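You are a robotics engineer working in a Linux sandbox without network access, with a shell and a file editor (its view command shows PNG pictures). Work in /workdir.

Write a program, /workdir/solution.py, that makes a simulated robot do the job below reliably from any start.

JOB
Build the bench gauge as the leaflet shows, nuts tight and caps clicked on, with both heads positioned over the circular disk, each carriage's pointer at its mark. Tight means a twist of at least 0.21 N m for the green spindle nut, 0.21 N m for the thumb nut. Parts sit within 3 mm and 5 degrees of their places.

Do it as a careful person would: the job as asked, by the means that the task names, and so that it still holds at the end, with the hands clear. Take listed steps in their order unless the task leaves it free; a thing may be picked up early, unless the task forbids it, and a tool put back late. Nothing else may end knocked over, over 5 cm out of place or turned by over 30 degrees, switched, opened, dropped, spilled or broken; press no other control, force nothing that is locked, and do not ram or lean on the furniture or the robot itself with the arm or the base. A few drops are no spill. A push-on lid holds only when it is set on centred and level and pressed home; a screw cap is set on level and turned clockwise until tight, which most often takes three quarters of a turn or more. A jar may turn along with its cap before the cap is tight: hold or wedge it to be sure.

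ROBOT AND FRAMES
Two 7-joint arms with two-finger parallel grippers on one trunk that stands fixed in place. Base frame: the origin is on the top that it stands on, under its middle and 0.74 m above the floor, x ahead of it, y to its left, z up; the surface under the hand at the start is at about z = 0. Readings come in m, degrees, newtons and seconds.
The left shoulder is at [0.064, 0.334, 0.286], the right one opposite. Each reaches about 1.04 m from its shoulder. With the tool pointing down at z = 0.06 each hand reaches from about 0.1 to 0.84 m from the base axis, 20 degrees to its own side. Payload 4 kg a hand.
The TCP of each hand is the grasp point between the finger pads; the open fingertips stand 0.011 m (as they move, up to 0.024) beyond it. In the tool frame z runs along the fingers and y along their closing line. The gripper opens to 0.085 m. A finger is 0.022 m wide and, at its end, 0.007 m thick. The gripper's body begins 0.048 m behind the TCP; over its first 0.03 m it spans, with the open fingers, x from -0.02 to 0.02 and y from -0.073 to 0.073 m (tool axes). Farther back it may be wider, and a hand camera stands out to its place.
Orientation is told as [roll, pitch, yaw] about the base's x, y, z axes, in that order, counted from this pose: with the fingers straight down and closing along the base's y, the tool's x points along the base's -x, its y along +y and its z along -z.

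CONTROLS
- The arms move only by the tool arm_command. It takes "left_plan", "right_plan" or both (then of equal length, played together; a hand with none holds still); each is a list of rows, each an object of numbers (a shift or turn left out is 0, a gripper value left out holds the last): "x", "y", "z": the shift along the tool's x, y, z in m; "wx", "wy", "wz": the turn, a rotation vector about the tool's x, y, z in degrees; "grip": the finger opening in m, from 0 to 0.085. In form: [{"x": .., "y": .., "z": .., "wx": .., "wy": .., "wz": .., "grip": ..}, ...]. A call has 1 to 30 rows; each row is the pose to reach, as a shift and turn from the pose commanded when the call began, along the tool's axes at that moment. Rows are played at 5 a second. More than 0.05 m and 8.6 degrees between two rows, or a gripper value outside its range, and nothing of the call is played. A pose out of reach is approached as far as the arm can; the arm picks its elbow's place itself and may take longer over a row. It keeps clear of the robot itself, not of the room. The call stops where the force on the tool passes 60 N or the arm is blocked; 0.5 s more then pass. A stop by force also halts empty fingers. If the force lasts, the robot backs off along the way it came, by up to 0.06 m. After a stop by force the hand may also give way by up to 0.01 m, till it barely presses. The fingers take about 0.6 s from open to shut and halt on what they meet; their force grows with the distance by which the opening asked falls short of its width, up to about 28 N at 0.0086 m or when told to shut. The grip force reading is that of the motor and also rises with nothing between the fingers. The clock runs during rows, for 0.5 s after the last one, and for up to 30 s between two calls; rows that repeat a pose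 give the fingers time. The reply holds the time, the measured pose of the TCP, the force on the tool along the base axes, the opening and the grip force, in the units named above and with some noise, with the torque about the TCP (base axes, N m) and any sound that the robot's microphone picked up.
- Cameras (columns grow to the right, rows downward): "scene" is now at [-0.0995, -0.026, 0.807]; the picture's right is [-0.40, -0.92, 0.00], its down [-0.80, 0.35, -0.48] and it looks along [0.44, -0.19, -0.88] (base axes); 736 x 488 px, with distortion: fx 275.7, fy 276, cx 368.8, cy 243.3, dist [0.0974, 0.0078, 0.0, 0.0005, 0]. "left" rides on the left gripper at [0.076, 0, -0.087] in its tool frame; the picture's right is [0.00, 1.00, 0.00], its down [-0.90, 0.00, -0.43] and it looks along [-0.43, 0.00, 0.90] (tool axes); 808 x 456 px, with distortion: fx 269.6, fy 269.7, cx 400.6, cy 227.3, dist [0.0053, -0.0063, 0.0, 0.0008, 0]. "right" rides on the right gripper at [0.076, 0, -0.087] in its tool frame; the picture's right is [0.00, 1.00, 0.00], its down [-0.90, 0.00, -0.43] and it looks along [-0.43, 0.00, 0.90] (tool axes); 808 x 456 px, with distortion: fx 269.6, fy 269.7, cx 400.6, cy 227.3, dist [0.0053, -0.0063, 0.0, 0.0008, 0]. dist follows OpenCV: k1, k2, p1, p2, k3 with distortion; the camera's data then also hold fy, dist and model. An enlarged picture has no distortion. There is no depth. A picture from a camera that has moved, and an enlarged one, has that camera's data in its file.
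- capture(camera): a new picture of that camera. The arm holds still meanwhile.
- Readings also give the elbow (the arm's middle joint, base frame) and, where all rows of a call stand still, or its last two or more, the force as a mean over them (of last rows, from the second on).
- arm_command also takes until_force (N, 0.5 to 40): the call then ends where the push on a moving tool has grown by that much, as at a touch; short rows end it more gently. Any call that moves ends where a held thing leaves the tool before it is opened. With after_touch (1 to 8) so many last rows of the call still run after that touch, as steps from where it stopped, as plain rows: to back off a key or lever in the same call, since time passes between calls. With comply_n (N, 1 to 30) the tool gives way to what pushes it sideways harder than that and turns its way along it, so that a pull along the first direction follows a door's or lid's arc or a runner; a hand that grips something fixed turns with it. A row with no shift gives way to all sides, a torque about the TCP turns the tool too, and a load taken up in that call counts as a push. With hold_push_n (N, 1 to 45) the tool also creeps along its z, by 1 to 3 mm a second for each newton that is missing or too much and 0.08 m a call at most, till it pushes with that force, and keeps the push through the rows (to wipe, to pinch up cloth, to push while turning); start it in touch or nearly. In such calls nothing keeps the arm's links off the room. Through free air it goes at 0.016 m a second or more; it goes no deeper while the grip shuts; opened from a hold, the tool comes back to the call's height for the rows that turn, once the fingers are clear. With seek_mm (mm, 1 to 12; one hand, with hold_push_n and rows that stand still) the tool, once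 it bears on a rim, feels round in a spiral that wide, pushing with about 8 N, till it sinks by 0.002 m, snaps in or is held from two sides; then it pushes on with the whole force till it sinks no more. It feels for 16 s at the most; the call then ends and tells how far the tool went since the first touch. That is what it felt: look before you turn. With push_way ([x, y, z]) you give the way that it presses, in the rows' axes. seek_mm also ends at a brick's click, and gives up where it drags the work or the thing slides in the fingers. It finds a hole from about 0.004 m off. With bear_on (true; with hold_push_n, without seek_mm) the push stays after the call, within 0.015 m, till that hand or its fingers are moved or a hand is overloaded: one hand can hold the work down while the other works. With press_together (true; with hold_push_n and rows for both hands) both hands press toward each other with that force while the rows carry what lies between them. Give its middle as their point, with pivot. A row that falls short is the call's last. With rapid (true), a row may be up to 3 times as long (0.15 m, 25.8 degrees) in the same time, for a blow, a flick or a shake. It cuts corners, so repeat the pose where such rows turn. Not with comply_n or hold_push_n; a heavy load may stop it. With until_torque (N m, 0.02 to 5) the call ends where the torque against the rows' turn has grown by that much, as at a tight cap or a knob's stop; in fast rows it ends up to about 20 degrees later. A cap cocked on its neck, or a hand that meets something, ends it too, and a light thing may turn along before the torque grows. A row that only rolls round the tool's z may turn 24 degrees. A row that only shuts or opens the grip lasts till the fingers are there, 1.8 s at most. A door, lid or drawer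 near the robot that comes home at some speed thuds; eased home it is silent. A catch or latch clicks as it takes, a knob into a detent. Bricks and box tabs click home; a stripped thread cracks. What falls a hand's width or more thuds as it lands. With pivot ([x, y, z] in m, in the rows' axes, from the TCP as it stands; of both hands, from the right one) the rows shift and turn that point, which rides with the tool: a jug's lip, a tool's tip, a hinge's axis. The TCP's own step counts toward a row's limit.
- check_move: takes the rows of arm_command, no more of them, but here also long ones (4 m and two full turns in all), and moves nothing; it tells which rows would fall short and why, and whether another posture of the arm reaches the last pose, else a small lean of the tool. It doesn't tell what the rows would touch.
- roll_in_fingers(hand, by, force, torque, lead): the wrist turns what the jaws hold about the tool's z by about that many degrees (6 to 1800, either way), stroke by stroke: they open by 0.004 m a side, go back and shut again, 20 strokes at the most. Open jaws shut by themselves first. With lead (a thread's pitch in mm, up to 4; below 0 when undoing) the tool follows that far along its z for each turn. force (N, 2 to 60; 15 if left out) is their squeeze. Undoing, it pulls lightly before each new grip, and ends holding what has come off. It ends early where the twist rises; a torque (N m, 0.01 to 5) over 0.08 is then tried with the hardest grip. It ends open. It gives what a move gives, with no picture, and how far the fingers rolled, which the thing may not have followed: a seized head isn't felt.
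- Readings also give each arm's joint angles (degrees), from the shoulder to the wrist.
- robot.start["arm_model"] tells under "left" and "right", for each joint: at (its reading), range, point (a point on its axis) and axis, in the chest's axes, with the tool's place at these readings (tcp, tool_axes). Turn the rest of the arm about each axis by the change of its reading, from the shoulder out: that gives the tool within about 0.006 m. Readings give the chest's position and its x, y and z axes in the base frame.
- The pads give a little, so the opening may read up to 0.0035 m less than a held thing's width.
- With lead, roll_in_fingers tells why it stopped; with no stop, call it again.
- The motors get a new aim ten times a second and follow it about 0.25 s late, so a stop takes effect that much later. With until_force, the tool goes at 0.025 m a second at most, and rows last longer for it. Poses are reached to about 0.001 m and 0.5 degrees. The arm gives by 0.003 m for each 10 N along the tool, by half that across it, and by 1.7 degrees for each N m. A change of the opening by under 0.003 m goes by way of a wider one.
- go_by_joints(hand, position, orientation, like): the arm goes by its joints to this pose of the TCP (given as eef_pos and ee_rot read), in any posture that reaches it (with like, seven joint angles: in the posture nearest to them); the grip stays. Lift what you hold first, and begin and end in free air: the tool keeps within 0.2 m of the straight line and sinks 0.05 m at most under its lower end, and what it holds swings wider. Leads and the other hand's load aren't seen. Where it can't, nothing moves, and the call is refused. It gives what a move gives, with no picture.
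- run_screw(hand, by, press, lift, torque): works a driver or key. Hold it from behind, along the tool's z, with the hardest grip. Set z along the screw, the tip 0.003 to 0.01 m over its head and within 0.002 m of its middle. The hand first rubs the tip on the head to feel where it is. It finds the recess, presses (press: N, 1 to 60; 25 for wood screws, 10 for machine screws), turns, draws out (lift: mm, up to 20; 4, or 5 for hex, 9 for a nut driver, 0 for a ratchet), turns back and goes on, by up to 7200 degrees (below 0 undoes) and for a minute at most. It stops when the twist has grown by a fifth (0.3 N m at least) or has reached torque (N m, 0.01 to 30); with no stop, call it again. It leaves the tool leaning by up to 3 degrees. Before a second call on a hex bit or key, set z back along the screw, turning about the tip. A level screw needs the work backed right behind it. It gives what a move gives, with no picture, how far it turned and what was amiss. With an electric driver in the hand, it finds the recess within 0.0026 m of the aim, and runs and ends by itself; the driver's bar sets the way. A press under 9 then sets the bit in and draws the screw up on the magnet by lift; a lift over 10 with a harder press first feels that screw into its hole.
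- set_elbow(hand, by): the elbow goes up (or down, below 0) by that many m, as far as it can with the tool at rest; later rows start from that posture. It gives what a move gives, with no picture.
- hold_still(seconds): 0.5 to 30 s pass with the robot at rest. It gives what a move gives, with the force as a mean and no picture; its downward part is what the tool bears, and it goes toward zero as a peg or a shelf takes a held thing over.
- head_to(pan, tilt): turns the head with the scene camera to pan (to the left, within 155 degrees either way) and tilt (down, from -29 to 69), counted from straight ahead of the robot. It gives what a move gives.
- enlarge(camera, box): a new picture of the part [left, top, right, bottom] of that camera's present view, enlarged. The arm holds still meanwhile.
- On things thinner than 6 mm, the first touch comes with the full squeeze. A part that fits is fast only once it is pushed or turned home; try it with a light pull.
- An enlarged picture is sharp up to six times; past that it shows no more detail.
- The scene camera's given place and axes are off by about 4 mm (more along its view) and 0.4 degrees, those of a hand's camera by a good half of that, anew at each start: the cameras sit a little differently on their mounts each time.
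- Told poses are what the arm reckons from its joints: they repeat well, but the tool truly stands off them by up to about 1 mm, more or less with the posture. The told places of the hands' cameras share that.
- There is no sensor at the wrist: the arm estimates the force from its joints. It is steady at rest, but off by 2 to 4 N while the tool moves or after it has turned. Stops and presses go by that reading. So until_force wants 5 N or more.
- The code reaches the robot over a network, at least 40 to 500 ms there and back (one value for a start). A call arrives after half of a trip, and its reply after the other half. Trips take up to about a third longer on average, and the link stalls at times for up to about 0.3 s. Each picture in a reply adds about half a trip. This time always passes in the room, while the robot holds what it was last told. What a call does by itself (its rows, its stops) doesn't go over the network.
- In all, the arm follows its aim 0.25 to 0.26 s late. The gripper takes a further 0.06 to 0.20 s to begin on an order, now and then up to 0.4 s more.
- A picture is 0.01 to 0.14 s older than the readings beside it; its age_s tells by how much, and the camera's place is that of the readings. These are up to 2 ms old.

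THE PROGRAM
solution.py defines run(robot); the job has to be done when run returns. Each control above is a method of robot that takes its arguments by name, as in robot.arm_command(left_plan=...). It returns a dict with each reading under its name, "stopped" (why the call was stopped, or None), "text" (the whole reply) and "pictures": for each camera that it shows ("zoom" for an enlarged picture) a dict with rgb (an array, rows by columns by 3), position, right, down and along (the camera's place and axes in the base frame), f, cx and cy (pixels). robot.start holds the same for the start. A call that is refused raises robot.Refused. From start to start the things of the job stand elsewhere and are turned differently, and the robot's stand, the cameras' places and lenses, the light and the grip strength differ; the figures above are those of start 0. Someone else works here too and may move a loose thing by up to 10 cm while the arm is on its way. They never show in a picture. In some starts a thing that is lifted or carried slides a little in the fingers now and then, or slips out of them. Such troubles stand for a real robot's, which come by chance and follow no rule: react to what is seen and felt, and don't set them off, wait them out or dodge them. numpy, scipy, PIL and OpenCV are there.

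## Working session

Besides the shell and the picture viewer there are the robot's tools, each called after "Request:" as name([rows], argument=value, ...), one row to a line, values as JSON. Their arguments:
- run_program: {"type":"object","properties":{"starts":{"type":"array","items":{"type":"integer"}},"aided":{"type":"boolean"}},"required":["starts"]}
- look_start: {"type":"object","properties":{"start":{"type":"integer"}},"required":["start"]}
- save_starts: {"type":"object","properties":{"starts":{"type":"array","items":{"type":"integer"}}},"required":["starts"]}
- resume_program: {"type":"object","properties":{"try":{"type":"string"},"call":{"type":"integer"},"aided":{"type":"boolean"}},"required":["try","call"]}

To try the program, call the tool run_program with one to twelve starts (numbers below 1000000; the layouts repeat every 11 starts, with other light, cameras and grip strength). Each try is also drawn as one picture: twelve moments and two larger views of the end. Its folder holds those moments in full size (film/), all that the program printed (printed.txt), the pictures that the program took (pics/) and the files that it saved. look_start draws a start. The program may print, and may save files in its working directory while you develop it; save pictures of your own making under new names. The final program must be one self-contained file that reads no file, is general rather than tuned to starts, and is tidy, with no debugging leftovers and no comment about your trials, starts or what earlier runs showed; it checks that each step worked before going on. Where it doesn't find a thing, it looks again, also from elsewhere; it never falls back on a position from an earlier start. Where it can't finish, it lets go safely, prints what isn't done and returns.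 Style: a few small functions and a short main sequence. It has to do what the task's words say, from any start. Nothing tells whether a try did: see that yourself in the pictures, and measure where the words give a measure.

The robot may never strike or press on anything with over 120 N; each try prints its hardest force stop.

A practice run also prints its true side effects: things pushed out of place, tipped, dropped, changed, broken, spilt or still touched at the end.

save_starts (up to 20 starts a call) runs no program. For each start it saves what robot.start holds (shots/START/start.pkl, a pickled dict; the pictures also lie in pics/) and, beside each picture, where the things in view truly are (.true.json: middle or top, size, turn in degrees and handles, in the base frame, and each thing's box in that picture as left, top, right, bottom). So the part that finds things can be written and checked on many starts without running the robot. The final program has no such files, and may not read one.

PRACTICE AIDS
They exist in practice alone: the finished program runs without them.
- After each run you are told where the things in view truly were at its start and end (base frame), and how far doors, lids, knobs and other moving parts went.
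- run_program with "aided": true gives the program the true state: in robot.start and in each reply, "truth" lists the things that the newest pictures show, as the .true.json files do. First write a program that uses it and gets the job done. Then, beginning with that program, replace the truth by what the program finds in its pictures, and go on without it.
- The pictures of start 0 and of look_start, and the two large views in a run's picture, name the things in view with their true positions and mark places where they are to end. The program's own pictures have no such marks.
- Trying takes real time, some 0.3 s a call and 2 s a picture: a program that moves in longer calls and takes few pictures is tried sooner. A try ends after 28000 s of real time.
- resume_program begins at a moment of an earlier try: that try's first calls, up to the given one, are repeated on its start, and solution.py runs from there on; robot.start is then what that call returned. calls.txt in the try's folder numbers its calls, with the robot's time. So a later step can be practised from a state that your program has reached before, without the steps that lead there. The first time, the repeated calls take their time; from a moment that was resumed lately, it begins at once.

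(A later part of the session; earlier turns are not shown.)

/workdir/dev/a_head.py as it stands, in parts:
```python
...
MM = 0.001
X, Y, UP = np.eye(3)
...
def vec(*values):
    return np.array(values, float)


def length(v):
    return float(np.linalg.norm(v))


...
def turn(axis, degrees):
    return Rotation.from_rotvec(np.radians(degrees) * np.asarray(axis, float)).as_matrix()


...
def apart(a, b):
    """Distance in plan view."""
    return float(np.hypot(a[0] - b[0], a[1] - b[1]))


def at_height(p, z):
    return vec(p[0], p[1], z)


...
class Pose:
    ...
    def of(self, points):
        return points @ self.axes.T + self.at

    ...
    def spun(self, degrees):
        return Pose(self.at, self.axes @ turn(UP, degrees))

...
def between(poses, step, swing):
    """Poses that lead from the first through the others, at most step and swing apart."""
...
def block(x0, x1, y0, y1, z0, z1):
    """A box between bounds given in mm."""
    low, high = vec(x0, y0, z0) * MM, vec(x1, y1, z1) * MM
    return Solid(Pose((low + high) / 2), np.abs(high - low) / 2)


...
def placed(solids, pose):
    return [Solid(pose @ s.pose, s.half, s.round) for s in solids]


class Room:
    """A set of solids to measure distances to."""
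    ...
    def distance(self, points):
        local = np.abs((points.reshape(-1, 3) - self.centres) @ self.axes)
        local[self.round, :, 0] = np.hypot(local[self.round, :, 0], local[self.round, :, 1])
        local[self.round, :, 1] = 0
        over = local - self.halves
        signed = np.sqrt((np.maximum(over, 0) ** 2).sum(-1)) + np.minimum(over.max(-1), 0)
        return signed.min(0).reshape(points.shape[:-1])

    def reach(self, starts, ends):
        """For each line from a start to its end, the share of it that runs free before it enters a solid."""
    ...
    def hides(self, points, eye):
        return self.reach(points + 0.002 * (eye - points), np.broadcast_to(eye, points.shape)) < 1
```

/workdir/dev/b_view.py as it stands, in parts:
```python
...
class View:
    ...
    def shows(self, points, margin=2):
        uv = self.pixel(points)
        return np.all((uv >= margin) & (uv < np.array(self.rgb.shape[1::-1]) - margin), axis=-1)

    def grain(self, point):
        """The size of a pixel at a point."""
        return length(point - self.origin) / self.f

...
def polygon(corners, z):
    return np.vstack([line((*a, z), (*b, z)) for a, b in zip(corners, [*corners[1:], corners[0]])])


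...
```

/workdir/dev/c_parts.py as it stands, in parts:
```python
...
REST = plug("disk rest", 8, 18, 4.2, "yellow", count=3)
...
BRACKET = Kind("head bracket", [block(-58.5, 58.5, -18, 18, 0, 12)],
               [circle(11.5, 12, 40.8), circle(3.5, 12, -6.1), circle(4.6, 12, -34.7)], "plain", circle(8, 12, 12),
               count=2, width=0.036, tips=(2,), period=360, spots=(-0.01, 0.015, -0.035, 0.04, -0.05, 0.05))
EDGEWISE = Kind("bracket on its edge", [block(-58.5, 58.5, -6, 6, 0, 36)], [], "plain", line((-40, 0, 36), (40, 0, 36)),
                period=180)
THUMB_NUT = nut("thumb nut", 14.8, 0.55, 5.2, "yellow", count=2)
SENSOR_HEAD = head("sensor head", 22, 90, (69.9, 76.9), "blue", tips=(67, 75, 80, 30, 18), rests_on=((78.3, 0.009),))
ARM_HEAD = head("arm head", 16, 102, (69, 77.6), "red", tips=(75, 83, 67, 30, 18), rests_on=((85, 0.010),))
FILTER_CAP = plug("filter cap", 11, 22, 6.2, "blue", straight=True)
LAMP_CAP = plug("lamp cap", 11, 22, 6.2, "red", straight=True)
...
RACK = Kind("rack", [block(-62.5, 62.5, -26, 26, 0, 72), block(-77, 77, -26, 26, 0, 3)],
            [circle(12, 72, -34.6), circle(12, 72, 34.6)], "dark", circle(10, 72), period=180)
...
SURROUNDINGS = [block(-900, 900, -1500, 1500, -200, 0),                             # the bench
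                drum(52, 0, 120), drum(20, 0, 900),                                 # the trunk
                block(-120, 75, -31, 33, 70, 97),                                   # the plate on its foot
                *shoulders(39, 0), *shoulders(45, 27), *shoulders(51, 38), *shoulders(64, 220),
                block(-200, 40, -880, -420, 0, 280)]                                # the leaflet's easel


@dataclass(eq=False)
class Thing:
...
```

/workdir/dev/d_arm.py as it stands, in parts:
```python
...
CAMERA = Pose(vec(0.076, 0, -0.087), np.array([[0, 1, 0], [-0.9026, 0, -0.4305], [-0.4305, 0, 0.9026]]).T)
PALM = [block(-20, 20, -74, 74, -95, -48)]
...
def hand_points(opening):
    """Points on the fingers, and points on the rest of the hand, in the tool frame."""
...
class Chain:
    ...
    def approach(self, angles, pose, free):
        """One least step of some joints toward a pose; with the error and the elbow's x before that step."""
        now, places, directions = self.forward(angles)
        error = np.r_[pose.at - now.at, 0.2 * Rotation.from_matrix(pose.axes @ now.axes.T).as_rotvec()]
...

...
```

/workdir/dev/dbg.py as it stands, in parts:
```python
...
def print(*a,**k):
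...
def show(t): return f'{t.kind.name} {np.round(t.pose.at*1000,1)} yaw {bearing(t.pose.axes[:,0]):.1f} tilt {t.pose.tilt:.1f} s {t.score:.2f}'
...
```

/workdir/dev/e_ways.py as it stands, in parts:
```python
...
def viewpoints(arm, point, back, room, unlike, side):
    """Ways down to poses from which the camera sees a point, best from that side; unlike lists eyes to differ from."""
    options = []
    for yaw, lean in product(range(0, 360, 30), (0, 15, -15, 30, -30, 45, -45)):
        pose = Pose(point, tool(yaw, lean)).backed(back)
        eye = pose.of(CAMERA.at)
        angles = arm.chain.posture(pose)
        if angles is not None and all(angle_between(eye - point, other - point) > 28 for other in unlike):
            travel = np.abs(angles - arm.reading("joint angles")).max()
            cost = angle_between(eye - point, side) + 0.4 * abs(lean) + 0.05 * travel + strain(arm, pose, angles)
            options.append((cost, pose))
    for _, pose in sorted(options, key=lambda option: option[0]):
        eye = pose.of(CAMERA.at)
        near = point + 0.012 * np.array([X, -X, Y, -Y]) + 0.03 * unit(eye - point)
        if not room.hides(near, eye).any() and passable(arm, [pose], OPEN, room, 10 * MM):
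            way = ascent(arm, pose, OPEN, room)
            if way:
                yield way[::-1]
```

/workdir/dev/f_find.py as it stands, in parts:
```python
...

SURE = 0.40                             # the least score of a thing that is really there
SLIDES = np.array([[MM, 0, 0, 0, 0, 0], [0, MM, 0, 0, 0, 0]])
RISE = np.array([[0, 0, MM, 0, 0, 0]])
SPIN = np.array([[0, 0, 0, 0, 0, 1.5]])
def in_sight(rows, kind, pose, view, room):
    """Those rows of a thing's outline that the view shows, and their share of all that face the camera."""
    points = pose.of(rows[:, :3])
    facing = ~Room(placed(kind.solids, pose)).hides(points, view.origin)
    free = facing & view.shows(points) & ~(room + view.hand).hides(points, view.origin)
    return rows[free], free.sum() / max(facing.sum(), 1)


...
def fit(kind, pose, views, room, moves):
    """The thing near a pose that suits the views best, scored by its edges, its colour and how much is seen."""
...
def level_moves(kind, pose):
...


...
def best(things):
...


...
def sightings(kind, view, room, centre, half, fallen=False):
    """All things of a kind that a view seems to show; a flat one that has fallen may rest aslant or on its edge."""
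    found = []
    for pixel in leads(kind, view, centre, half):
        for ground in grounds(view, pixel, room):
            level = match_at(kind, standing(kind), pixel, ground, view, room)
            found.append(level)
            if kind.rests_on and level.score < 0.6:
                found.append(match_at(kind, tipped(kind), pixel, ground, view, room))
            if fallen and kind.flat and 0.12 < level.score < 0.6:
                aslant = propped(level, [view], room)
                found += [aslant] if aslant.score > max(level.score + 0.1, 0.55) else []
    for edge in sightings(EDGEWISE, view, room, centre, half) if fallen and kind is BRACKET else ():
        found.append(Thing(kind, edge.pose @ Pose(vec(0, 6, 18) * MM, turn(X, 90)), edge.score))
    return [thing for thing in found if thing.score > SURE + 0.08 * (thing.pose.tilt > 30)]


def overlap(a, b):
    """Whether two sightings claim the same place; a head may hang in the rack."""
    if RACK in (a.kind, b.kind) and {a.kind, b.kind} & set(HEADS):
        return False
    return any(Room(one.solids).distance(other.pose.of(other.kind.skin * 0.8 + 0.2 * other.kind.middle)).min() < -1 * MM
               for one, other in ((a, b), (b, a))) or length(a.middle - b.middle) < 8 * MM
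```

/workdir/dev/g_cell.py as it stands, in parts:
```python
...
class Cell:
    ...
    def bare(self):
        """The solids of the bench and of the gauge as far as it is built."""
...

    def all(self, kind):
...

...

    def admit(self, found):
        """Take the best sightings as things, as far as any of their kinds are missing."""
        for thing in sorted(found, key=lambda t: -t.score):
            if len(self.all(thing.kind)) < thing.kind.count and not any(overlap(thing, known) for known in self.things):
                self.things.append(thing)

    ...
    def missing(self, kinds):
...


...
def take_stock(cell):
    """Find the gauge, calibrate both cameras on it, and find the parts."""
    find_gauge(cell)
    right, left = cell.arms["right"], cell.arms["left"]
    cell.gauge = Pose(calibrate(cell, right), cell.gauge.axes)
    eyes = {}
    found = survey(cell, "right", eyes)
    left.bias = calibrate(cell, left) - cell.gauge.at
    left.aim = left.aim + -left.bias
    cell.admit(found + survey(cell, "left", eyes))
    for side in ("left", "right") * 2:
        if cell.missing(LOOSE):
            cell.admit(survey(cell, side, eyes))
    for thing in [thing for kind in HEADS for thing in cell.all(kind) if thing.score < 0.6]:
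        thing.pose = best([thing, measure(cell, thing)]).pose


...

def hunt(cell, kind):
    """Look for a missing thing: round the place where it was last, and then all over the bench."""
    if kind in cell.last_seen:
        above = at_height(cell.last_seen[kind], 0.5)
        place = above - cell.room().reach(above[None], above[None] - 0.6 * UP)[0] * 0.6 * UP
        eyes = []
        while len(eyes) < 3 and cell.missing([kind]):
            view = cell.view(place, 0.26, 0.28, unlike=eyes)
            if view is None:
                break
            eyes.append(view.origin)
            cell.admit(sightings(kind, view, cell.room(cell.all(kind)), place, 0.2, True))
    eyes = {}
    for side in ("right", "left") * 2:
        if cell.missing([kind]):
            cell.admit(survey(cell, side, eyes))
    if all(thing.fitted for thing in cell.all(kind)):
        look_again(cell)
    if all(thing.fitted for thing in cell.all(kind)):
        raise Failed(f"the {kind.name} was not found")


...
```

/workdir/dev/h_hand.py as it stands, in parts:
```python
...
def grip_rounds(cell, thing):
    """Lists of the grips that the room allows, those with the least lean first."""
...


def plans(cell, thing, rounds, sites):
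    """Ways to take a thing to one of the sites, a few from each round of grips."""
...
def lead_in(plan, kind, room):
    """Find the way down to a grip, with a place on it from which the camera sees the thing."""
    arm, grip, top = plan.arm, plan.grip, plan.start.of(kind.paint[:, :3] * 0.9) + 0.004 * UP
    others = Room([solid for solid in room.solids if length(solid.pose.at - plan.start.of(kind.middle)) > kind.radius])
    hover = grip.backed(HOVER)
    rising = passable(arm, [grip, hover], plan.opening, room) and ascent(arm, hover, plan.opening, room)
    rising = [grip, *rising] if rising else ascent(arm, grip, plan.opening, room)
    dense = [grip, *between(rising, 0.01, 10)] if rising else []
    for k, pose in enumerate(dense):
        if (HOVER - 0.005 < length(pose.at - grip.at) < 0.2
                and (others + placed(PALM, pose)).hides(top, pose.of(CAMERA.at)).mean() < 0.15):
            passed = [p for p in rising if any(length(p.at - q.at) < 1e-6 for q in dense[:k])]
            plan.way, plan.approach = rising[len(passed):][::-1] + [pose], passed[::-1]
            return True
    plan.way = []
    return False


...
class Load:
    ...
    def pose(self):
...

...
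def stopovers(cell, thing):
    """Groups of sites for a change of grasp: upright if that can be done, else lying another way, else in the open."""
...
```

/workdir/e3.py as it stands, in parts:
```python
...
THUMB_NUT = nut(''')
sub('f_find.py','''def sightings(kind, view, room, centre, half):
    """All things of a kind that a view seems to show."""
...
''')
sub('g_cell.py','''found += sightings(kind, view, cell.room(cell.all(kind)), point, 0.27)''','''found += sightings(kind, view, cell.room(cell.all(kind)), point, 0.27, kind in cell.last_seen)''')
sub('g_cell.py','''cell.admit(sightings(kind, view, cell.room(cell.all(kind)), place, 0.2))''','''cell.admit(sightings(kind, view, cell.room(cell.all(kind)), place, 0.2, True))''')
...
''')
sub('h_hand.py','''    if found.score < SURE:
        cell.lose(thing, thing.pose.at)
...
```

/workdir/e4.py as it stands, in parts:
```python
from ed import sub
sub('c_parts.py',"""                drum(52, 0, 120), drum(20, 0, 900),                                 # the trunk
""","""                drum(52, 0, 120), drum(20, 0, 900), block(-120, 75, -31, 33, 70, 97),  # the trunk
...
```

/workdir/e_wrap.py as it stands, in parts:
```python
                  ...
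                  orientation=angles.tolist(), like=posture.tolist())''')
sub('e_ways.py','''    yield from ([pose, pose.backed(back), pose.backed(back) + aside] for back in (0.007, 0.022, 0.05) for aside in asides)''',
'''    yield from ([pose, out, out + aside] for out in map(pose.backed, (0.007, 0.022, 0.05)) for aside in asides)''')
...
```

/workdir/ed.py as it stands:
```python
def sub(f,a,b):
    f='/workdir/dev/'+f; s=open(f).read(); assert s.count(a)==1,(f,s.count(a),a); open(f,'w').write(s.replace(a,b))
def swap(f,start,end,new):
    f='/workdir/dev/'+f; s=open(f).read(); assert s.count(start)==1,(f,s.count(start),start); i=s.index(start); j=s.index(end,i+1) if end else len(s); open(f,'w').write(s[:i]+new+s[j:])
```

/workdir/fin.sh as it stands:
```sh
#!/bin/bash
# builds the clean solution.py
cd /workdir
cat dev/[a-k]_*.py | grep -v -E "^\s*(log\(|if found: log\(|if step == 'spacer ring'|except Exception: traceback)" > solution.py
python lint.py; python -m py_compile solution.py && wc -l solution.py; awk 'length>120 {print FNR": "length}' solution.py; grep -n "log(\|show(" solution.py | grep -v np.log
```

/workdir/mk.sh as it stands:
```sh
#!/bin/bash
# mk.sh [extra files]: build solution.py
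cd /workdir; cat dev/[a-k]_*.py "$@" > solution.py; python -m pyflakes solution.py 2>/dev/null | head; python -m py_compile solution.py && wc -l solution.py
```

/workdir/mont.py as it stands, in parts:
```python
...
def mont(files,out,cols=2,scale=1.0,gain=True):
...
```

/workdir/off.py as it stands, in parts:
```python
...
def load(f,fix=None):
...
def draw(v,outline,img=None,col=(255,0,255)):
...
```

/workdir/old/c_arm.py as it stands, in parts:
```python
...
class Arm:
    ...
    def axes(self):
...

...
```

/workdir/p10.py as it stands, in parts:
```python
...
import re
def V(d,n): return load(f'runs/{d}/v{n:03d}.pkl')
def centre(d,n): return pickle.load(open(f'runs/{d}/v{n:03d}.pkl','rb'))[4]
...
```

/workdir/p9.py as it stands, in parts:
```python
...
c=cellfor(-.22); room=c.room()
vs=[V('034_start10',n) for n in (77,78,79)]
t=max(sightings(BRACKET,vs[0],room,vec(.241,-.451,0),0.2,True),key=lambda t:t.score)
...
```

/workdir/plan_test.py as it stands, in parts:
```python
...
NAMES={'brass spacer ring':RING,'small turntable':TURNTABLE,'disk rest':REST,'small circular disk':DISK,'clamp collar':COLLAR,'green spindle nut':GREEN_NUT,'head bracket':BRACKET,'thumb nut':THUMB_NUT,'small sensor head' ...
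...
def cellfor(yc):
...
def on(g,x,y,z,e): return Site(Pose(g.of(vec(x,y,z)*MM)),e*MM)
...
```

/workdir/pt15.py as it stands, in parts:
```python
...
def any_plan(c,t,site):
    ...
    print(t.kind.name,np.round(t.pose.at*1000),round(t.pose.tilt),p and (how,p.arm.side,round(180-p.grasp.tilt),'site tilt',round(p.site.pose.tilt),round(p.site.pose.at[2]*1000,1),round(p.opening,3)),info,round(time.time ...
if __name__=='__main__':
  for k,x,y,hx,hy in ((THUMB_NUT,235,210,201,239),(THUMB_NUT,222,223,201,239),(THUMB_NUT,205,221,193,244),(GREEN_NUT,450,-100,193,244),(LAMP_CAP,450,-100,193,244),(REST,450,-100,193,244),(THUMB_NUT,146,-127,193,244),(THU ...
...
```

```bash
cd /workdir; cat > e5.py <<'EOF'
from ed import sub,swap
sub('f_find.py',"""    for edge in sightings(EDGEWISE, view, room, centre, half) if fallen and kind is BRACKET else ():
        found.append(Thing(kind, edge.pose @ Pose(vec(0, 6, 18) * MM, turn(X, 90)), edge.score))
    return [thing for thing in found if thing.score > SURE + 0.08 * (thing.pose.tilt > 30)]
""",'''    return [thing for thing in found if thing.score > SURE + 0.08 * (thing.pose.tilt > 30)]


def edgewise(views, room, centre, half):
    """The brackets that several views agree on as standing on their long edge in a free place on the bench."""
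    starts = [thing.pose for view in views for thing in sightings(EDGEWISE, view, room, centre, half)]
    fits = [fit(EDGEWISE, pose, views, room, level_moves(EDGEWISE, pose)) for pose in starts if pose.at[2] < MM]
    return [Thing(BRACKET, thing.pose @ Pose(vec(0, 6, 18) * MM, turn(X, 90)), thing.score) for thing in fits
            if thing.score > CLEAR and room.distance(thing.pose.of(EDGEWISE.skin)).min() > -2 * MM]
''')
sub('f_find.py',"a flat one that has fallen may rest aslant or on its edge.","a flat one that has fallen may rest aslant.")
sub('f_find.py',"max(level.score + 0.1, 0.55)","max(level.score + 0.1, CLEAR)")
sub('f_find.py',"""SURE = 0.40                             # the least score of a thing that is really there
""","""SURE = 0.40                             # the least score of a thing that is really there
CLEAR = 0.55                            # the least score of a sighting that leaves little doubt
""")
sub('g_cell.py',"""    def admit(self, found):
""","""    def unclaimed(self, thing):
        return not any(overlap(thing, known) for known in self.things)

    def admit(self, found):
""")
sub('g_cell.py',"""            if len(self.all(thing.kind)) < thing.kind.count and not any(overlap(thing, known) for known in self.things):
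""","""            if self.missing([thing.kind]) and self.unclaimed(thing):
""")
swap('g_cell.py','def hunt(cell, kind):','    eyes = {}\n    for side in ("right", "left") * 2:','''def seen_near(cell, kind, point):
    """Sightings of a missing thing round a point, from up to three sides till one of them is clear."""
    above = at_height(point, 0.5)
    place = above - cell.room().reach(above[None], above[None] - 0.6 * UP)[0] * 0.6 * UP
    views, found, room = [], [], cell.room(cell.all(kind))
    while len(views) < 3:
        view = cell.view(place, 0.26, 0.28, unlike=[other.origin for other in views])
        if view is None:
            break
        views.append(view)
        found += filter(cell.unclaimed, sightings(kind, view, room, place, 0.2, True))
        if found and best(found).score > CLEAR:
            return found
    return found + (edgewise(views, cell.room(), place, 0.2) if kind is BRACKET and len(views) > 1 else [])


def hunt(cell, kind):
    """Look for a missing thing: round the place where it was last, and then all over the bench."""
    if kind in cell.last_seen:
        cell.admit(seen_near(cell, kind, cell.last_seen[kind]))
''')
EOF
python e5.py; ./fin.sh; sed -n 578,660p runs/034_start10/log.txt | grep -v "check\|go_by\|arm_c"| head -40; cat > p8.py <<'EOF'
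exec(open('pt15.py').read().split("if __name__=='__main__':")[0])
def V(d,n): return load(f'runs/{d}/v{n:03d}.pkl')
def centre(d,n): return pickle.load(open(f'runs/{d}/v{n:03d}.pkl','rb'))[4]
c=cellfor(-.22); room=c.room(); d='034_start10'
n=77; groups=[]
while n<140:
    try: ps=[centre(d,k) for k in (n,n+1)]
    except Exception: break
    if length(ps[0]-ps[1])<1e-6:
        g=[n,n+1]+([n+2] if length(centre(d,n+2)-ps[0])<1e-6 else []); groups.append(g); n=g[-1]
    n+=1
for g in groups:
    vs=[V(d,n) for n in g]; p=centre(d,g[0]); t0=time.time()
    print(g,np.round(p*1000),[show(t) for t in edgewise(vs,room,p,0.2)],round(time.time()-t0,1),flush=True)
    print('    flat',[[show(t) for t in sightings(BRACKET,v,room,p,0.2,True)] for v in vs],flush=True)
EOF
python p8.py
```

```text
2204 solution.py
## DROPPED head bracket at [ 247. -444.  230.]
545 r look 76
base red carriage [ 248. -261.    0.] yaw 0.2 tilt 0.0 s 0.64 [-0.1228 -0.1576  0.    ]
548 r look 77
554 r look 78
560 r look 79
563 r look 80
568 r look 81
573 r look 82
578 r look 83
583 r look 84
589 l look 85
592 l look 86
## no grasp was found for the head bracket
598 r look 87
base red carriage [ 247.9 -260.8    0. ] yaw 0.1 tilt 0.0 s 0.69 [-0.1206  0.2744  0.    ]
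601 r look 88
604 r look 89
609 r look 90
612 r look 91
615 r look 92
620 r look 93
623 r look 94
628 r look 95
634 l look 96
637 l look 97
## no grasp was found for the head bracket
[77, 78, 79] [ 241. -451.   -0.] ['head bracket [ 235.3 -479.6   18. ] yaw 19.9 tilt 90.0 s 0.61', 'head bracket [ 235.3 -479.6   18. ] yaw 19.9 tilt 90.0 s 0.61', 'head bracket [ 235.3 -479.6   18. ] yaw 19.9 tilt 90.0 s 0.61', 'head bracket [ 235.3 -479.6   18. ] yaw 19.9 tilt 90.0 s 0.61'] 5.2
    flat [[], ['head bracket [ 386.7 -429.9    0. ] yaw -160.4 tilt 0.0 s 0.44'], []]
[88, 89, 90] [381. -85.  28.] [] 6.5
    flat [['head bracket [515.9 -51.4   0. ] yaw -177.9 tilt 0.0 s 0.49'], [], []]
[99, 100, 101] [341. -45.  28.] [] 5.6
    flat [[], [], []]
[110, 111, 112] [341. -45.  28.] [] 6.1
    flat [[], [], []]
[125, 126] [130. 126.  55.] [] 3.6
    flat [[], []]
[127, 128] [201. 240.  49.] [] 4.2
    flat [[], []]
[138, 139, 140] [341. -45.  28.] [] 6.6
    flat [[], [], []]
```

```bash
cd /workdir; ls shots | tr '\n' ' '; ls shots/0 shots/0/pics; python - <<'EOF'
import json,glob
f=sorted(glob.glob('/workdir/shots/0/pics/*scene*true.json'))[0]
print(open(f).read()[:700])
EOF
cat dev/t_stress.py
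```

```text
0 1 10 11 12 13 14 15 16 17 18 19 2 3 35 4 44 5 6 7 8 9 shots/0:
pics
start.pkl

shots/0/pics:
000_left.json
000_left.png
000_left.true.json
000_right.json
000_right.png
000_right.true.json
000_scene.json
000_scene.png
000_scene.true.json
{"time_s": 0.0, "things": [{"name": "brass spacer ring", "centre": [0.482, -0.213, 0.005], "size": [0.048, 0.048, 0.01], "yaw": 149.0, "tilt": 0, "foot_top_z": [0.0, 0.01], "box": [343, 196, 357, 208]}, {"name": "small turntable", "centre": [0.433, -0.516, 0.014], "size": [0.124, 0.124, 0.028], "yaw": -126.0, "tilt": 0, "foot_top_z": [0.0, 0.028], "box": [414, 172, 449, 200]}, {"name": "disk rest", "centre": [0.25, -0.442, 0.009], "size": [0.016, 0.016, 0.018], "yaw": 99.0, "tilt": 0, "foot_top_z": [0.0, 0.018], "box": [436, 228, 443, 234]}, {"name": "disk rest", "centre": [0.502, -0.308, 0.009], "size": [0.016, 0.016, 0.018], "yaw": -5.0, "tilt": 0, "foot_top_z": [0.0, 0.018], "box": [370, 


DROP = [None, None]
_fit_part = fit_part
def fit_part(cell, kind, *a, **k):
    if DROP[1] is None: DROP[1] = np.random.default_rng(int(abs(cell.gauge.at[1]) * 1e9) % 100000)
    p = 0.75 if kind in (GREEN_NUT, THUMB_NUT, *HEADS) else 0.25 if kind in (RING, COLLAR) else 0.5
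    DROP[0] = DROP[1].random() < p
    return _fit_part(cell, kind, *a, **k)

_carry = Load.carry
def carry(self, site):
    arm = self.arm
    if DROP[0] and site.pose.at[2] > 0.035:
        DROP[0] = False
        way = checked_way(arm, [arm.aim], site, self.kind, self.grasp, self.cell.room([self.thing]))
        if way:
            dense = between([arm.aim, *way[:-1]], 0.035, 8.0)
            ok = [k for k, p in enumerate(dense[:-4]) if p.at[2] > arm.aim.at[2] + 0.08]
            if ok:
                k = ok[int(DROP[1].random() ** 1.5 * 0.85 * len(ok))]
                if k > 1: arm.go(dense[:k - 1], step=0.036, swing=8.2)
                rows = [dict(arm.row(p), **({'grip': self.width + 0.004} if j else {})) for j, p in enumerate(dense[max(k - 1, 0):k + 3])]
                arm.play(rows); arm.reaim(); arm.grip(0)
                raise Mishap(f"DROPPED {self.kind.name} at {np.round(arm.pose.at * 1000)}")
    return _carry(self, site)
Load.carry = carry
```

```bash
cd /workdir; cat > p11.py <<'EOF'
exec(open('pt15.py').read().split("if __name__=='__main__':")[0])
for s in map(int,sys.argv[1:]):
    th={}
    for f in glob.glob(f'/workdir/shots/{s}/pics/*true.json'):
        for t in json.load(open(f))['things']: th[(t['name'],tuple(t['centre']))]=t
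    th=list(th.values())
    ys=[t['centre'][1] for t in th if 'carriage' in t['name']]
    yc=round(np.mean(ys),2) if len(ys)==2 else -.22
    c=cellfor(yc); near=[]
    for t in th:
        k=NAMES.get(t['name']) or (RACK if 'rack' in t['name'] else None)
        if not k or t['tilt']>30: continue
        T=Thing(k,Pose(vec(*t['centre'][:2],t['foot_top_z'][0])).spun(t['yaw'])); c.things.append(T)
        if k is not RACK and apart(T.pose.at,(0.06,0))<0.2: near.append(T)
    for T in near:
        site={BRACKET:(-41.3,-40,155,20),THUMB_NUT:(-76,-40,167,10),SENSOR_HEAD:(0,40,105,62),ARM_HEAD:(0,-40,105,62),FILTER_CAP:(0,40,195,10),LAMP_CAP:(0,-40,205,10),REST:(48.5,0,60,9)}.get(T.kind,(0,0,78,40))
        print(s,yc,end=' '); any_plan(c,T,on(c.gauge,*site))
EOF
(python p11.py 0 1 2 3 4 5 > o1.txt 2>&1 & python p11.py 6 7 8 9 10 > o2.txt 2>&1; wait); cat o1.txt o2.txt | cut -c1-150
```

```text
1 -0.22 arm head [124.  90.   0.] 0 ('direct', 'right', 0, 'site tilt', 0, np.float64(105.0), 0.046) [[-1.7, 75.0], [1.7, 75.0]] 3.5
2 -0.22 arm head [103.  69.   0.] 0 ('direct', 'right', 0, 'site tilt', 0, np.float64(105.0), 0.046) [[-1.9, 75.0], [1.9, 75.0]] 3.4
3 -0.22 arm head [204.  -3.   0.] 0 ('direct', 'right', 0, 'site tilt', 0, np.float64(105.0), 0.046) [[0.4, 75.0], [-0.4, 75.0]] 3.1
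3 -0.22 sensor head [146. 121.  10.] 0 ('direct', 'right', 0, 'site tilt', 0, np.float64(105.0), 0.058) [[-2.1, 77.0], [2.1, 77.0]] 2.9
4 -0.22 head bracket [  72. -166.    0.] 0 ('direct', 'left', 0, 'site tilt', 0, np.float64(155.0), 0.05) [[0.5, 2.0], [-10.5, 2.0]] 4.0
4 -0.22 arm head [200.   4.   0.] 0 ('direct', 'right', 0, 'site tilt', 0, np.float64(105.0), 0.046) [[-0.8, 75.0], [0.8, 75.0]] 3.6
4 -0.22 sensor head [124. 162.   0.] 0 ('direct', 'right', 0, 'site tilt', 0, np.float64(105.0), 0.058) [[-0.2, 67.0], [0.2, 67.0]] 2.5
5 -0.22 head bracket [ 114. -111.    0.] 0 ('direct', 'left', 0, 'site tilt', 0, np.float64(155.0), 0.082) [[-10.0, 2.0], [-15.7, 2.0]] 84.7
5 -0.22 arm head [225.  14.   0.] 0 ('direct', 'right', 0, 'site tilt', 0, np.float64(105.0), 0.046) [[-2.3, 75.0], [2.3, 75.0]] 3.1
5 -0.22 sensor head [123. 112.   0.] 0 ('direct', 'right', 0, 'site tilt', 0, np.float64(105.0), 0.058) [[-2.8, 67.0], [2.8, 67.0]] 2.8
6 -0.22 arm head [223.  79.  12.] 0 ('direct', 'right', 0, 'site tilt', 0, np.float64(105.0), 0.046) [[-3.4, 87.0], [3.4, 87.0]] 3.7
6 -0.22 head bracket [  98. -142.    0.] 0 ('direct', 'left', 0, 'site tilt', 0, np.float64(155.0), 0.05) [[0.9, 2.0], [-18.7, 2.0]] 2.1
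7 -0.22 arm head [113. 133.   0.] 0 ('direct', 'right', 0, 'site tilt', 0, np.float64(105.0), 0.046) [[-1.5, 75.0], [1.5, 75.0]] 2.2
7 -0.22 sensor head [104. 191.   0.] 0 ('direct', 'right', 0, 'site tilt', 0, np.float64(105.0), 0.058) [[-6.6, 67.0], [6.6, 67.0]] 2.7
7 -0.22 thumb nut [250.  24.   0.] 0 ('direct', 'left', 0, 'site tilt', 0, np.float64(167.0), 0.044) [[-4.8, 5.0], [4.8, 5.0]] 2.3
8 -0.22 arm head [114.  17.   0.] 0 ('direct', 'right', 0, 'site tilt', 0, np.float64(105.0), 0.046) [[-10.3, 75.0], [10.3, 75.0]] 3.2
8 -0.22 head bracket [ 131. -166.    0.] 0 ('direct', 'left', 0, 'site tilt', 0, np.float64(155.0), 0.05) [[-23.9, 2.0], [-45.7, 2.0]] 2.1
8 -0.22 sensor head [112. 157.   0.] 0 ('direct', 'right', 0, 'site tilt', 0, np.float64(105.0), 0.058) [[-1.3, 67.0], [1.3, 67.0]] 2.7
8 -0.22 thumb nut [152. -42.   0.] 0 ('stop2', 'left', 55, 'site tilt', 90, np.float64(19.8), 0.044) [[3.2, 4.3], [15.8, 22.4]] 218.8
9 -0.22 arm head [144.  62.   9.] 0 ('direct', 'right', 0, 'site tilt', 0, np.float64(105.0), 0.046) [[-1.5, 84.0], [1.5, 84.0]] 3.1
10 -0.22 arm head [130. 125.   0.] 0 ('direct', 'right', 0, 'site tilt', 0, np.float64(105.0), 0.046) [[-1.1, 75.0], [1.1, 75.0]] 2.3
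10 -0.22 thumb nut [ 146. -127.    0.] 0 ('stop0', 'left', 30, 'site tilt', 0, np.float64(0.0), 0.044) [[16.5, 13.4], [-2.6, 2.4]] 8.8
```

```bash
cd /workdir; cat > p12.py <<'EOF'
exec(open('pt15.py').read().split("if __name__=='__main__':")[0])
PLATE=SURROUNDINGS.pop(3); print(PLATE.pose.at,PLATE.half)
def first(c,t,site):
    r,*cp=tee(grip_rounds(c,t),7); how='direct'
    p=next(plans(c,t,islice(r,1 if t.kind.straight else None),[site]),None)
    if not p:
        for j,(r,s) in enumerate(zip(cp,stopovers(c,t))):
            p=next(plans(c,t,r,s),None); how=f'stop{j}'
            if p: break
    return p,how
for s in map(int,sys.argv[1:]):
    th={}
    for f in glob.glob(f'/workdir/shots/{s}/pics/*true.json'):
        for t in json.load(open(f))['things']: th[(t['name'],tuple(t['centre']))]=t
    th=list(th.values()); yc=-.22
    c=cellfor(yc); near=[]
    for t in th:
        k=NAMES.get(t['name']) or (RACK if 'rack' in t['name'] else None)
        if not k or t['tilt']>30: continue
        T=Thing(k,Pose(vec(*t['centre'][:2],t['foot_top_z'][0])).spun(t['yaw'])); c.things.append(T)
        if k in(BRACKET,THUMB_NUT) and apart(T.pose.at,(0.06,0))<0.2: near.append(T)
    for T in near:
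        site={BRACKET:(-41.3,-40,155,20),THUMB_NUT:(-76,-40,167,10)}[T.kind]
        t0=time.time(); p,how=first(c,T,on(c.gauge,*site))
        path=[p.grip,*between([p.grip,*p.approach[::-1],*p.way[::-1]],0.005,3)]
        pts=np.vstack(hand_points(round(p.opening,3)))
        D=[(Room([PLATE]).distance(q.of(pts)),q) for q in path]
        d,q=min(D,key=lambda x:x[0].min())
        print(s,T.kind.name,T.pose.at,how,p.arm.side,round(180-p.grasp.tilt),'plate gap',round(d.min()*1000,1),'at',np.round(q.of(pts)[d.argmin()]*1000),'tool pt',np.round(pts[d.argmin()]*1000),round(time.time()-t0,1),flush=True)
EOF
(python p12.py 5 > o1.txt 2>&1 & python p12.py 8 > o2.txt 2>&1; wait); cat o1.txt o2.txt; grep -n "take thumb\|take head br\|shove" runs/034_start8/log.txt runs/034_start5/log.txt | cut -c1-220
```

```text
[-0.0225  0.001   0.0835] [0.0975 0.032  0.0135]
5 head bracket [ 0.114 -0.111  0.   ] direct left 0 plate gap 17.3 at [ 71. -39. 113.] tool pt [-54.  25. -80.] 91.2
[-0.0225  0.001   0.0835] [0.0975 0.032  0.0135]
8 head bracket [ 0.131 -0.166  0.   ] direct left 0 plate gap 61.2 at [ 84. -92.  86.] tool pt [ 20.  69. -60.] 2.1
8 thumb nut [ 0.152 -0.042  0.   ] stop0 left 30 plate gap -10.7 at [ 64. -20.  83.] tool pt [ 20.  68. -60.] 4.6
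runs/034_start8/log.txt:616:take head bracket [ 204.  -590.7    0. ] yaw -15.8 tilt 0.0 s 0.69 was head bracket [ 203.4 -590.3    0. ] yaw -15.9 tilt 0.0 s 0.77 right lean 0 0.049999999999999996
runs/034_start8/log.txt:639:take head bracket [ 217.  -594.6    0. ] yaw -16.2 tilt 0.0 s 0.68 was head bracket [ 216.5 -594.4    0. ] yaw -16.2 tilt 0.0 s 0.78 right lean 0 0.049999999999999996
runs/034_start8/log.txt:675:take head bracket [ 130.9 -167.2    0. ] yaw -95.9 tilt 0.0 s 0.77 was head bracket [ 130.8 -166.2    0. ] yaw -95.8 tilt 0.0 s 0.70 left lean 0 0.08199999999999999
runs/034_start8/log.txt:706:take thumb nut [252.2 128.9  -0. ] yaw 180.0 tilt 0.0 s 0.65 was thumb nut [252.8 128.7  -0. ] yaw 180.0 tilt 0.0 s 0.85 right lean 0 0.0436
runs/034_start8/log.txt:788:take thumb nut [515.7 -60.9  15. ] yaw -60.0 tilt 180.0 s 0.53 was thumb nut [516.2 -61.5  15. ] yaw -60.0 tilt 180.0 s 0.73 right lean 135 0.0436
runs/034_start8/log.txt:823:take thumb nut [454.5  66.7  15.3] yaw 46.6 tilt 89.9 s 0.65 was thumb nut [453.5  66.4  15.3] yaw 46.5 tilt 89.9 s 0.73 left lean 30 0.0436
runs/034_start8/log.txt:848:take thumb nut [459.8  60.2   0. ] yaw 150.0 tilt 0.0 s 0.59 was thumb nut [459.4  59.9   0. ] yaw 150.0 tilt 0.0 s 0.73 left lean 0 0.0436
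runs/034_start8/log.txt:934:take thumb nut [151.9 -42.3  -0. ] yaw 45.0 tilt 0.0 s 0.65 was thumb nut [151.7 -42.1  -0. ] yaw 45.0 tilt 0.0 s 0.77 left lean 30 0.0436
runs/034_start8/log.txt:959:take thumb nut [279.4  58.7   0. ] yaw -120.0 tilt 0.0 s 0.62 was thumb nut [280.2  59.3   0. ] yaw -120.0 tilt 0.0 s 0.77 right lean 0 0.0436
runs/034_start8/log.txt:980:take thumb nut [280.   21.8  -0. ] yaw -120.0 tilt 0.0 s 0.64 was thumb nut [279.9  22.6  -0. ] yaw -120.0 tilt 0.0 s 0.78 right lean 0 0.0436
runs/034_start5/log.txt:612:take head bracket [ 224.6 -636.1    0. ] yaw 89.0 tilt 0.0 s 0.72 was head bracket [ 224.8 -635.9    0. ] yaw 89.1 tilt 0.0 s 0.81 right lean 0 0.049999999999999996
runs/034_start5/log.txt:709:take head bracket [ 113.6 -111.1    0. ] yaw 164.9 tilt 0.0 s 0.83 was head bracket [ 114.  -110.1    0. ] yaw 164.8 tilt 0.0 s 0.77 left lean 0 0.049999999999999996
runs/034_start5/log.txt:736:take head bracket [420.   80.2   0. ] yaw -45.1 tilt 0.0 s 0.67 was head bracket [419.7  80.2   0. ] yaw -45.0 tilt 0.0 s 0.77 right lean 0 0.049999999999999996
runs/034_start5/log.txt:767:take thumb nut [313.6  15.2  -0. ] yaw -135.0 tilt 0.0 s 0.57 was thumb nut [313.3  15.6  -0. ] yaw -135.0 tilt 0.0 s 0.77 right lean 0 0.0436
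runs/034_start5/log.txt:791:take thumb nut [315.4  16.3  -0. ] yaw -135.0 tilt 0.0 s 0.58 was thumb nut [315.6  17.3  -0. ] yaw -135.0 tilt 0.0 s 0.73 right lean 0 0.0436
runs/034_start5/log.txt:877:take thumb nut [300.3 152.5  -0. ] yaw -120.0 tilt 0.0 s 0.58 was thumb nut [299.8 152.8  -0. ] yaw -120.0 tilt 0.0 s 0.78 right lean 0 0.0436
```

```bash
cd /workdir; sed -n 926,945p runs/034_start8/log.txt | cut -c1-230; cat vv2.py; ls runs/034_start8/film runs/034_start7/film 2>/dev/null | head -30; grep -n "look" runs/034_start7/log.txt | tail -30 | tr '\n' ';'
```

```text
899 r look 120
base head bracket [ 284. -262.  154.] yaw 0.1 tilt 0.0 s 0.70 [ 0.2344 -0.0048  0.    ]
900 r go_by  t 1709.9 [ 291.4 -611.7  380.2] [0.2, 0.1, 129.8] F [0.5, -0.4, -0.1] w 0.0853 j3 -0.7 j7 0.3 ex 0.0872 tz 0.12 
901 l go_by  t 1717.2 [109.6 -83.3 300. ] [-0.1, -29.9, 44.9] F [1.4, -1.4, 2.9] w 0.0374 j3 -3.3 j7 36.8 ex 0.0481 tz 0.15 
902 l check every row is in reach
903 l arm_c  t 1718.8 [110.4 -83.1  84.2] [0.0, -30.0, 44.9] F [1.7, -1.3, 2.0] w 0.0436 j3 -1.7 j7 27.0 ex 0.037 tz 0.07 
904 l check every row is in reach
906 l look 121
take thumb nut [151.9 -42.3  -0. ] yaw 45.0 tilt 0.0 s 0.65 was thumb nut [151.7 -42.1  -0. ] yaw 45.0 tilt 0.0 s 0.77 left lean 30 0.0436
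907 l arm_c {'until_force': 15} t 1729.4 [146.2 -48.4  35.4] [0.0, -29.9, 44.9] F [0.4, -1.0, 0.1] w 0.0436 j3 -0.7 j7 25.4 ex 0.0541 tz 0.04 
908 l arm_c {'until_force': 10} t 1730.5 [148.3 -45.8  28.7] [0.0, -29.9, 44.9] F [-1.2, 0.5, 0.0] w 0.0436 j3 -0.6 j7 25.1 ex 0.0539 tz -0.06 
909 l arm_c  t 1731.7 [148.3 -45.7  28.5] [0.0, -29.9, 44.9] F [-1.1, 0.2, 0.1] w 0.0295 j3 -0.6 j7 25.1 ex 0.0539 tz -0.03 
910 l check every row is in reach
911 l arm_c  t 1740.2 [200.2  74.  163.9] [0.1, -29.9, 106.9] F [-0.5, 2.2, -1.3] w 0.0292 j3 11.5 j7 11.5 ex 0.1279 tz -0.13 
912 l arm_c  t 1741.9 [284.2  56.7 163.7] [-0.2, -30.1, 135.2] F [-0.2, 2.4, -3.6] w 0.0292 j3 18.9 j7 6.3 ex 0.194 tz 0.07 
914 l look 122
inhand thumb nut [(0.45, array([-0.8, -0. , -0. ]), 0.0), (0.45, array([-1.2, -0. ,  0.5]), -0.2)]
915 l arm_c  t 1745.2 [283.5  56.4  40.2] [-0.2, -29.9, 135.1] F [-0.2, 1.4, -2.5] w 0.0292 j3 17.1 j7 8.8 ex 0.2291 tz 0.08 
917 l look 123
inhand thumb nut [(0.39, array([-0.5,  0. , -0. ]), 0.0), (0.4, array([-1. ,  0. ,  0.7]), -0.4)]
import sys
exec(open('/workdir/off.py').read())
cols=int(sys.argv[1]); sc=float(sys.argv[2]); ims=[]
for a in sys.argv[3:]:
    d,ns=a.split(':')
    for n in ns.split(','):
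        v=load(f'runs/{d}/v{int(n):03d}.pkl'); im=draw(v,np.zeros((0,6))); cv2.putText(im,d[9:]+':'+n,(5,30),0,1.1,(0,0,255),2); ims.append(im)
mont(ims,'view/m.png',cols,sc,gain=False)
runs/034_start7/film:
00_0s.png
01_50s.png
02_160s.png
03_258s.png
04_416s.png
05_639s.png
06_899s.png
07_1239s.png
08_1546s.png
09_1915s.png
10_2237s.png
11_2716s.png

runs/034_start8/film:
00_0s.png
01_49s.png
02_149s.png
03_246s.png
04_350s.png
05_542s.png
06_741s.png
07_1081s.png
08_1273s.png
09_1567s.png
10_1850s.png
11_2296s.png
928:904 r look 121;943:920 r look 122;950:927 r look 123;953:930 r look 124;958:936 r look 125;966:943 l look 126;971:949 l look 127;973:952 l look 128;978:958 l look 129;984:965 r look 130;986:968 r look 131;988:971 r look 132;992:976 r look 133;996:981 r look 134;1001:987 l look 135;1003:990 l look 136;1008:996 r look 137;1014:1002 r look 138;1020:1008 r look 139;1025:1013 r look 140;1040:1029 r look 141;1046:1035 r look 142;1049:1038 r look 143;1054:1044 r look 144;1061:1050 r look 145;1066:1055 r look 146;1081:1071 r look 147;1088:1078 r look 148;1093:1083 r look 149;1108:1099 r look 150;
```

```bash
cd /workdir; cat > p13.py <<'EOF'
exec(open('off.py').read())
out=[]
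for f in sorted(glob.glob('runs/034_start[78]/v*.pkl')):
    v=load(f); p=vec(.07,0,.09)
    if v.shows(p,60) and ((p-v.origin)@v.axes[:,2])>0.05: out.append((v.grain(p),f,np.round(v.origin*1000)))
for o in sorted(out,key=lambda o:o[0])[:14]: print(o)
ims=[]
for g,f,o in sorted(out,key=lambda o:o[0])[:6]:
    v=load(f); ol=np.vstack([polygon([(-120,-31),(75,-31),(75,33),(-120,33)],z) for z in (70,97)])
    im=draw(v,ol); cv2.putText(im,f[9:],(5,30),0,1,(0,0,255),2); ims.append(im)
mont(ims,'view/m.png',2,0.9,gain=False)
EOF
python p13.py
```

```text
(9.346948802187071e-05, 'runs/034_start7/v113.pkl', array([ 53.,  25., 215.]))
(9.347365367682676e-05, 'runs/034_start7/v138.pkl', array([ 53.,  26., 215.]))
(9.556445066145152e-05, 'runs/034_start7/v097.pkl', array([ 70.,  50., 219.]))
(9.57544091545666e-05, 'runs/034_start7/v147.pkl', array([ 57.,  16., 225.]))
(9.604221427268298e-05, 'runs/034_start7/v088.pkl', array([ 58.,  49., 217.]))
(9.633473159932191e-05, 'runs/034_start7/v085.pkl', array([ 58.,  16., 225.]))
(0.00011749692692955941, 'runs/034_start7/v144.pkl', array([ 58., -29., 246.]))
(0.0001177271103221964, 'runs/034_start7/v094.pkl', array([ 57., -29., 246.]))
(0.00011805688645388393, 'runs/034_start7/v125.pkl', array([ 57., -28., 246.]))
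(0.00011884300019129692, 'runs/034_start7/v119.pkl', array([ 56., -29., 245.]))
(0.00030714539078805436, 'runs/034_start8/v146.pkl', array([132.,  90., 268.]))
(0.00031972777432804565, 'runs/034_start8/v145.pkl', array([113.,  18., 339.]))
(0.00034616800839430847, 'runs/034_start8/v144.pkl', array([239., -53., 299.]))
(0.0004780947838803428, 'runs/034_start7/v146.pkl', array([ 78., -38., 356.]))
```

View /workdir/view/m.png

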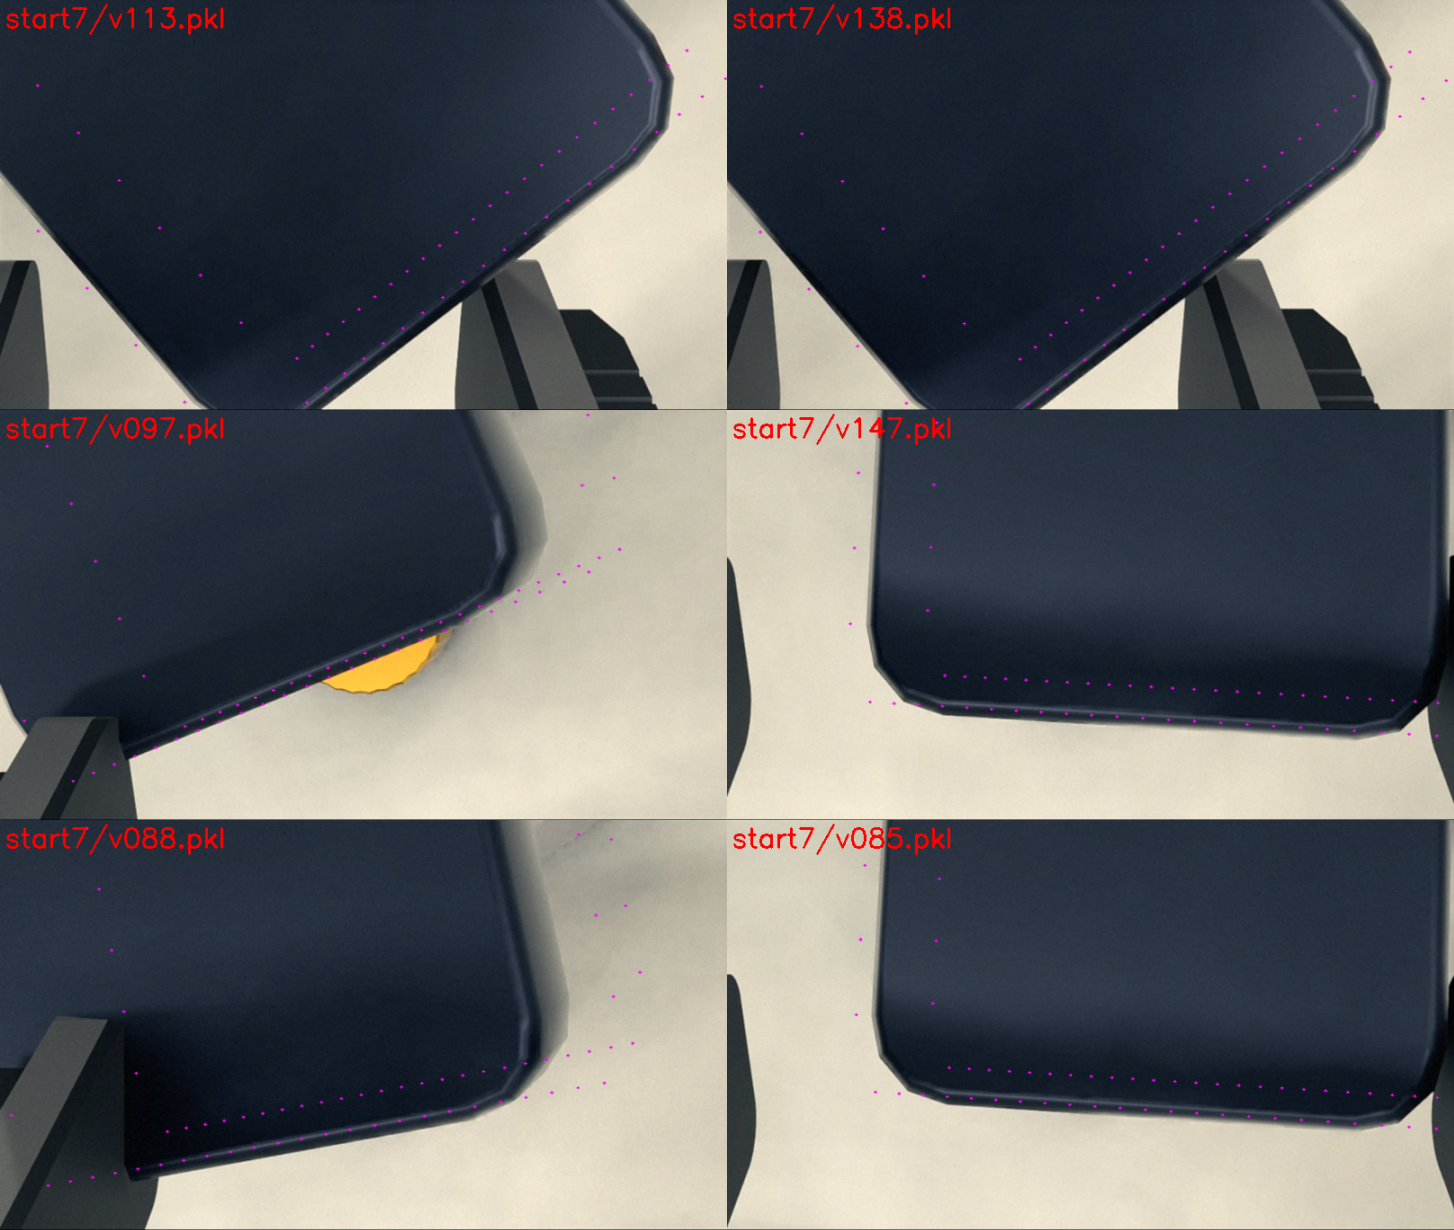

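```bash
cd /workdir; cat > e5.py <<'EOF'
from ed import sub,swap
sub('c_parts.py',"""                block(-120, 75, -31, 33, 70, 97),                                   # the plate on its foot
""","")
sub('c_parts.py',"""# the leaflet's easel
""","""# the leaflet's easel
EAVES = [block(-120, 75, -29, 29, 88, 98)]          # a cover on the trunk's foot, which hides the bench under it
""")
sub('e_ways.py',"if not room.hides(near, eye).any()","if not (room + EAVES).hides(near, eye).any()")
sub('f_find.py',"~(room + view.hand).hides(points, view.origin)","~(room + (view.hand + EAVES)).hides(points, view.origin)")
sub('h_hand.py',"(others + placed(PALM, pose)).hides(","(others + (placed(PALM, pose) + EAVES)).hides(")
EOF
python e5.py; ./fin.sh; cat > p12.py <<'EOF'
exec(open('pt15.py').read().split("if __name__=='__main__':")[0])
c=cellfor(-.22); t=Thing(THUMB_NUT,Pose(vec(69,-23,15)*MM,turn(Y,180))); c.things+=[t,Thing(ARM_HEAD,Pose(vec(113,133,0)*MM)),Thing(SENSOR_HEAD,Pose(vec(104,191,0)*MM))]
for arm in c.arms.values():
    eyes=[]
    for k in range(2):
        w=next(viewpoints(arm,t.middle,0.1375,c.bare(),eyes or [t.middle+UP],UP),None)
        if w: eyes.append(w[-1].of(CAMERA.at))
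    print(arm.side,eyes)
any_plan(c,t,on(c.gauge,-76,-42,166,11))
EOF
(timeout 200 python p12.py > o1.txt 2>&1 & timeout 200 python p11.py 8 > o2.txt 2>&1; wait); cat o1.txt o2.txt | cut -c1-200
```

```text
2204 solution.py
right [array([ 0.2005, -0.023 ,  0.2021]), array([0.158 , 0.1312, 0.1614])]
left [array([ 0.1348, -0.1369,  0.2021]), array([ 0.2005, -0.023 ,  0.2021])]
thumb nut [ 69. -23.  15.] 180 None  55.1
8 -0.22 arm head [114.  17.   0.] 0 ('direct', 'right', 0, 'site tilt', 0, np.float64(105.0), 0.046) [[-1.9, 75.0], [1.9, 75.0]] 3.5
8 -0.22 head bracket [ 131. -166.    0.] 0 ('direct', 'left', 0, 'site tilt', 0, np.float64(155.0), 0.05) [[-23.9, 2.0], [-45.7, 2.0]] 1.8
8 -0.22 sensor head [112. 157.   0.] 0 ('direct', 'right', 0, 'site tilt', 0, np.float64(105.0), 0.058) [[-1.3, 67.0], [1.3, 67.0]] 2.1
8 -0.22 thumb nut [152. -42.   0.] 0 ('stop0', 'left', 30, 'site tilt', 0, np.float64(0.0), 0.044) [[16.5, 13.4], [-2.6, 2.4]] 4.3
```

```bash
cd /workdir; mkdir -p old/dev_035; cp dev/*.py old/dev_035/; cp solution.py old/final_035.py; ./mk.sh dev/dbg.py dev/t_stress.py
```

```text
2286 solution.py
```

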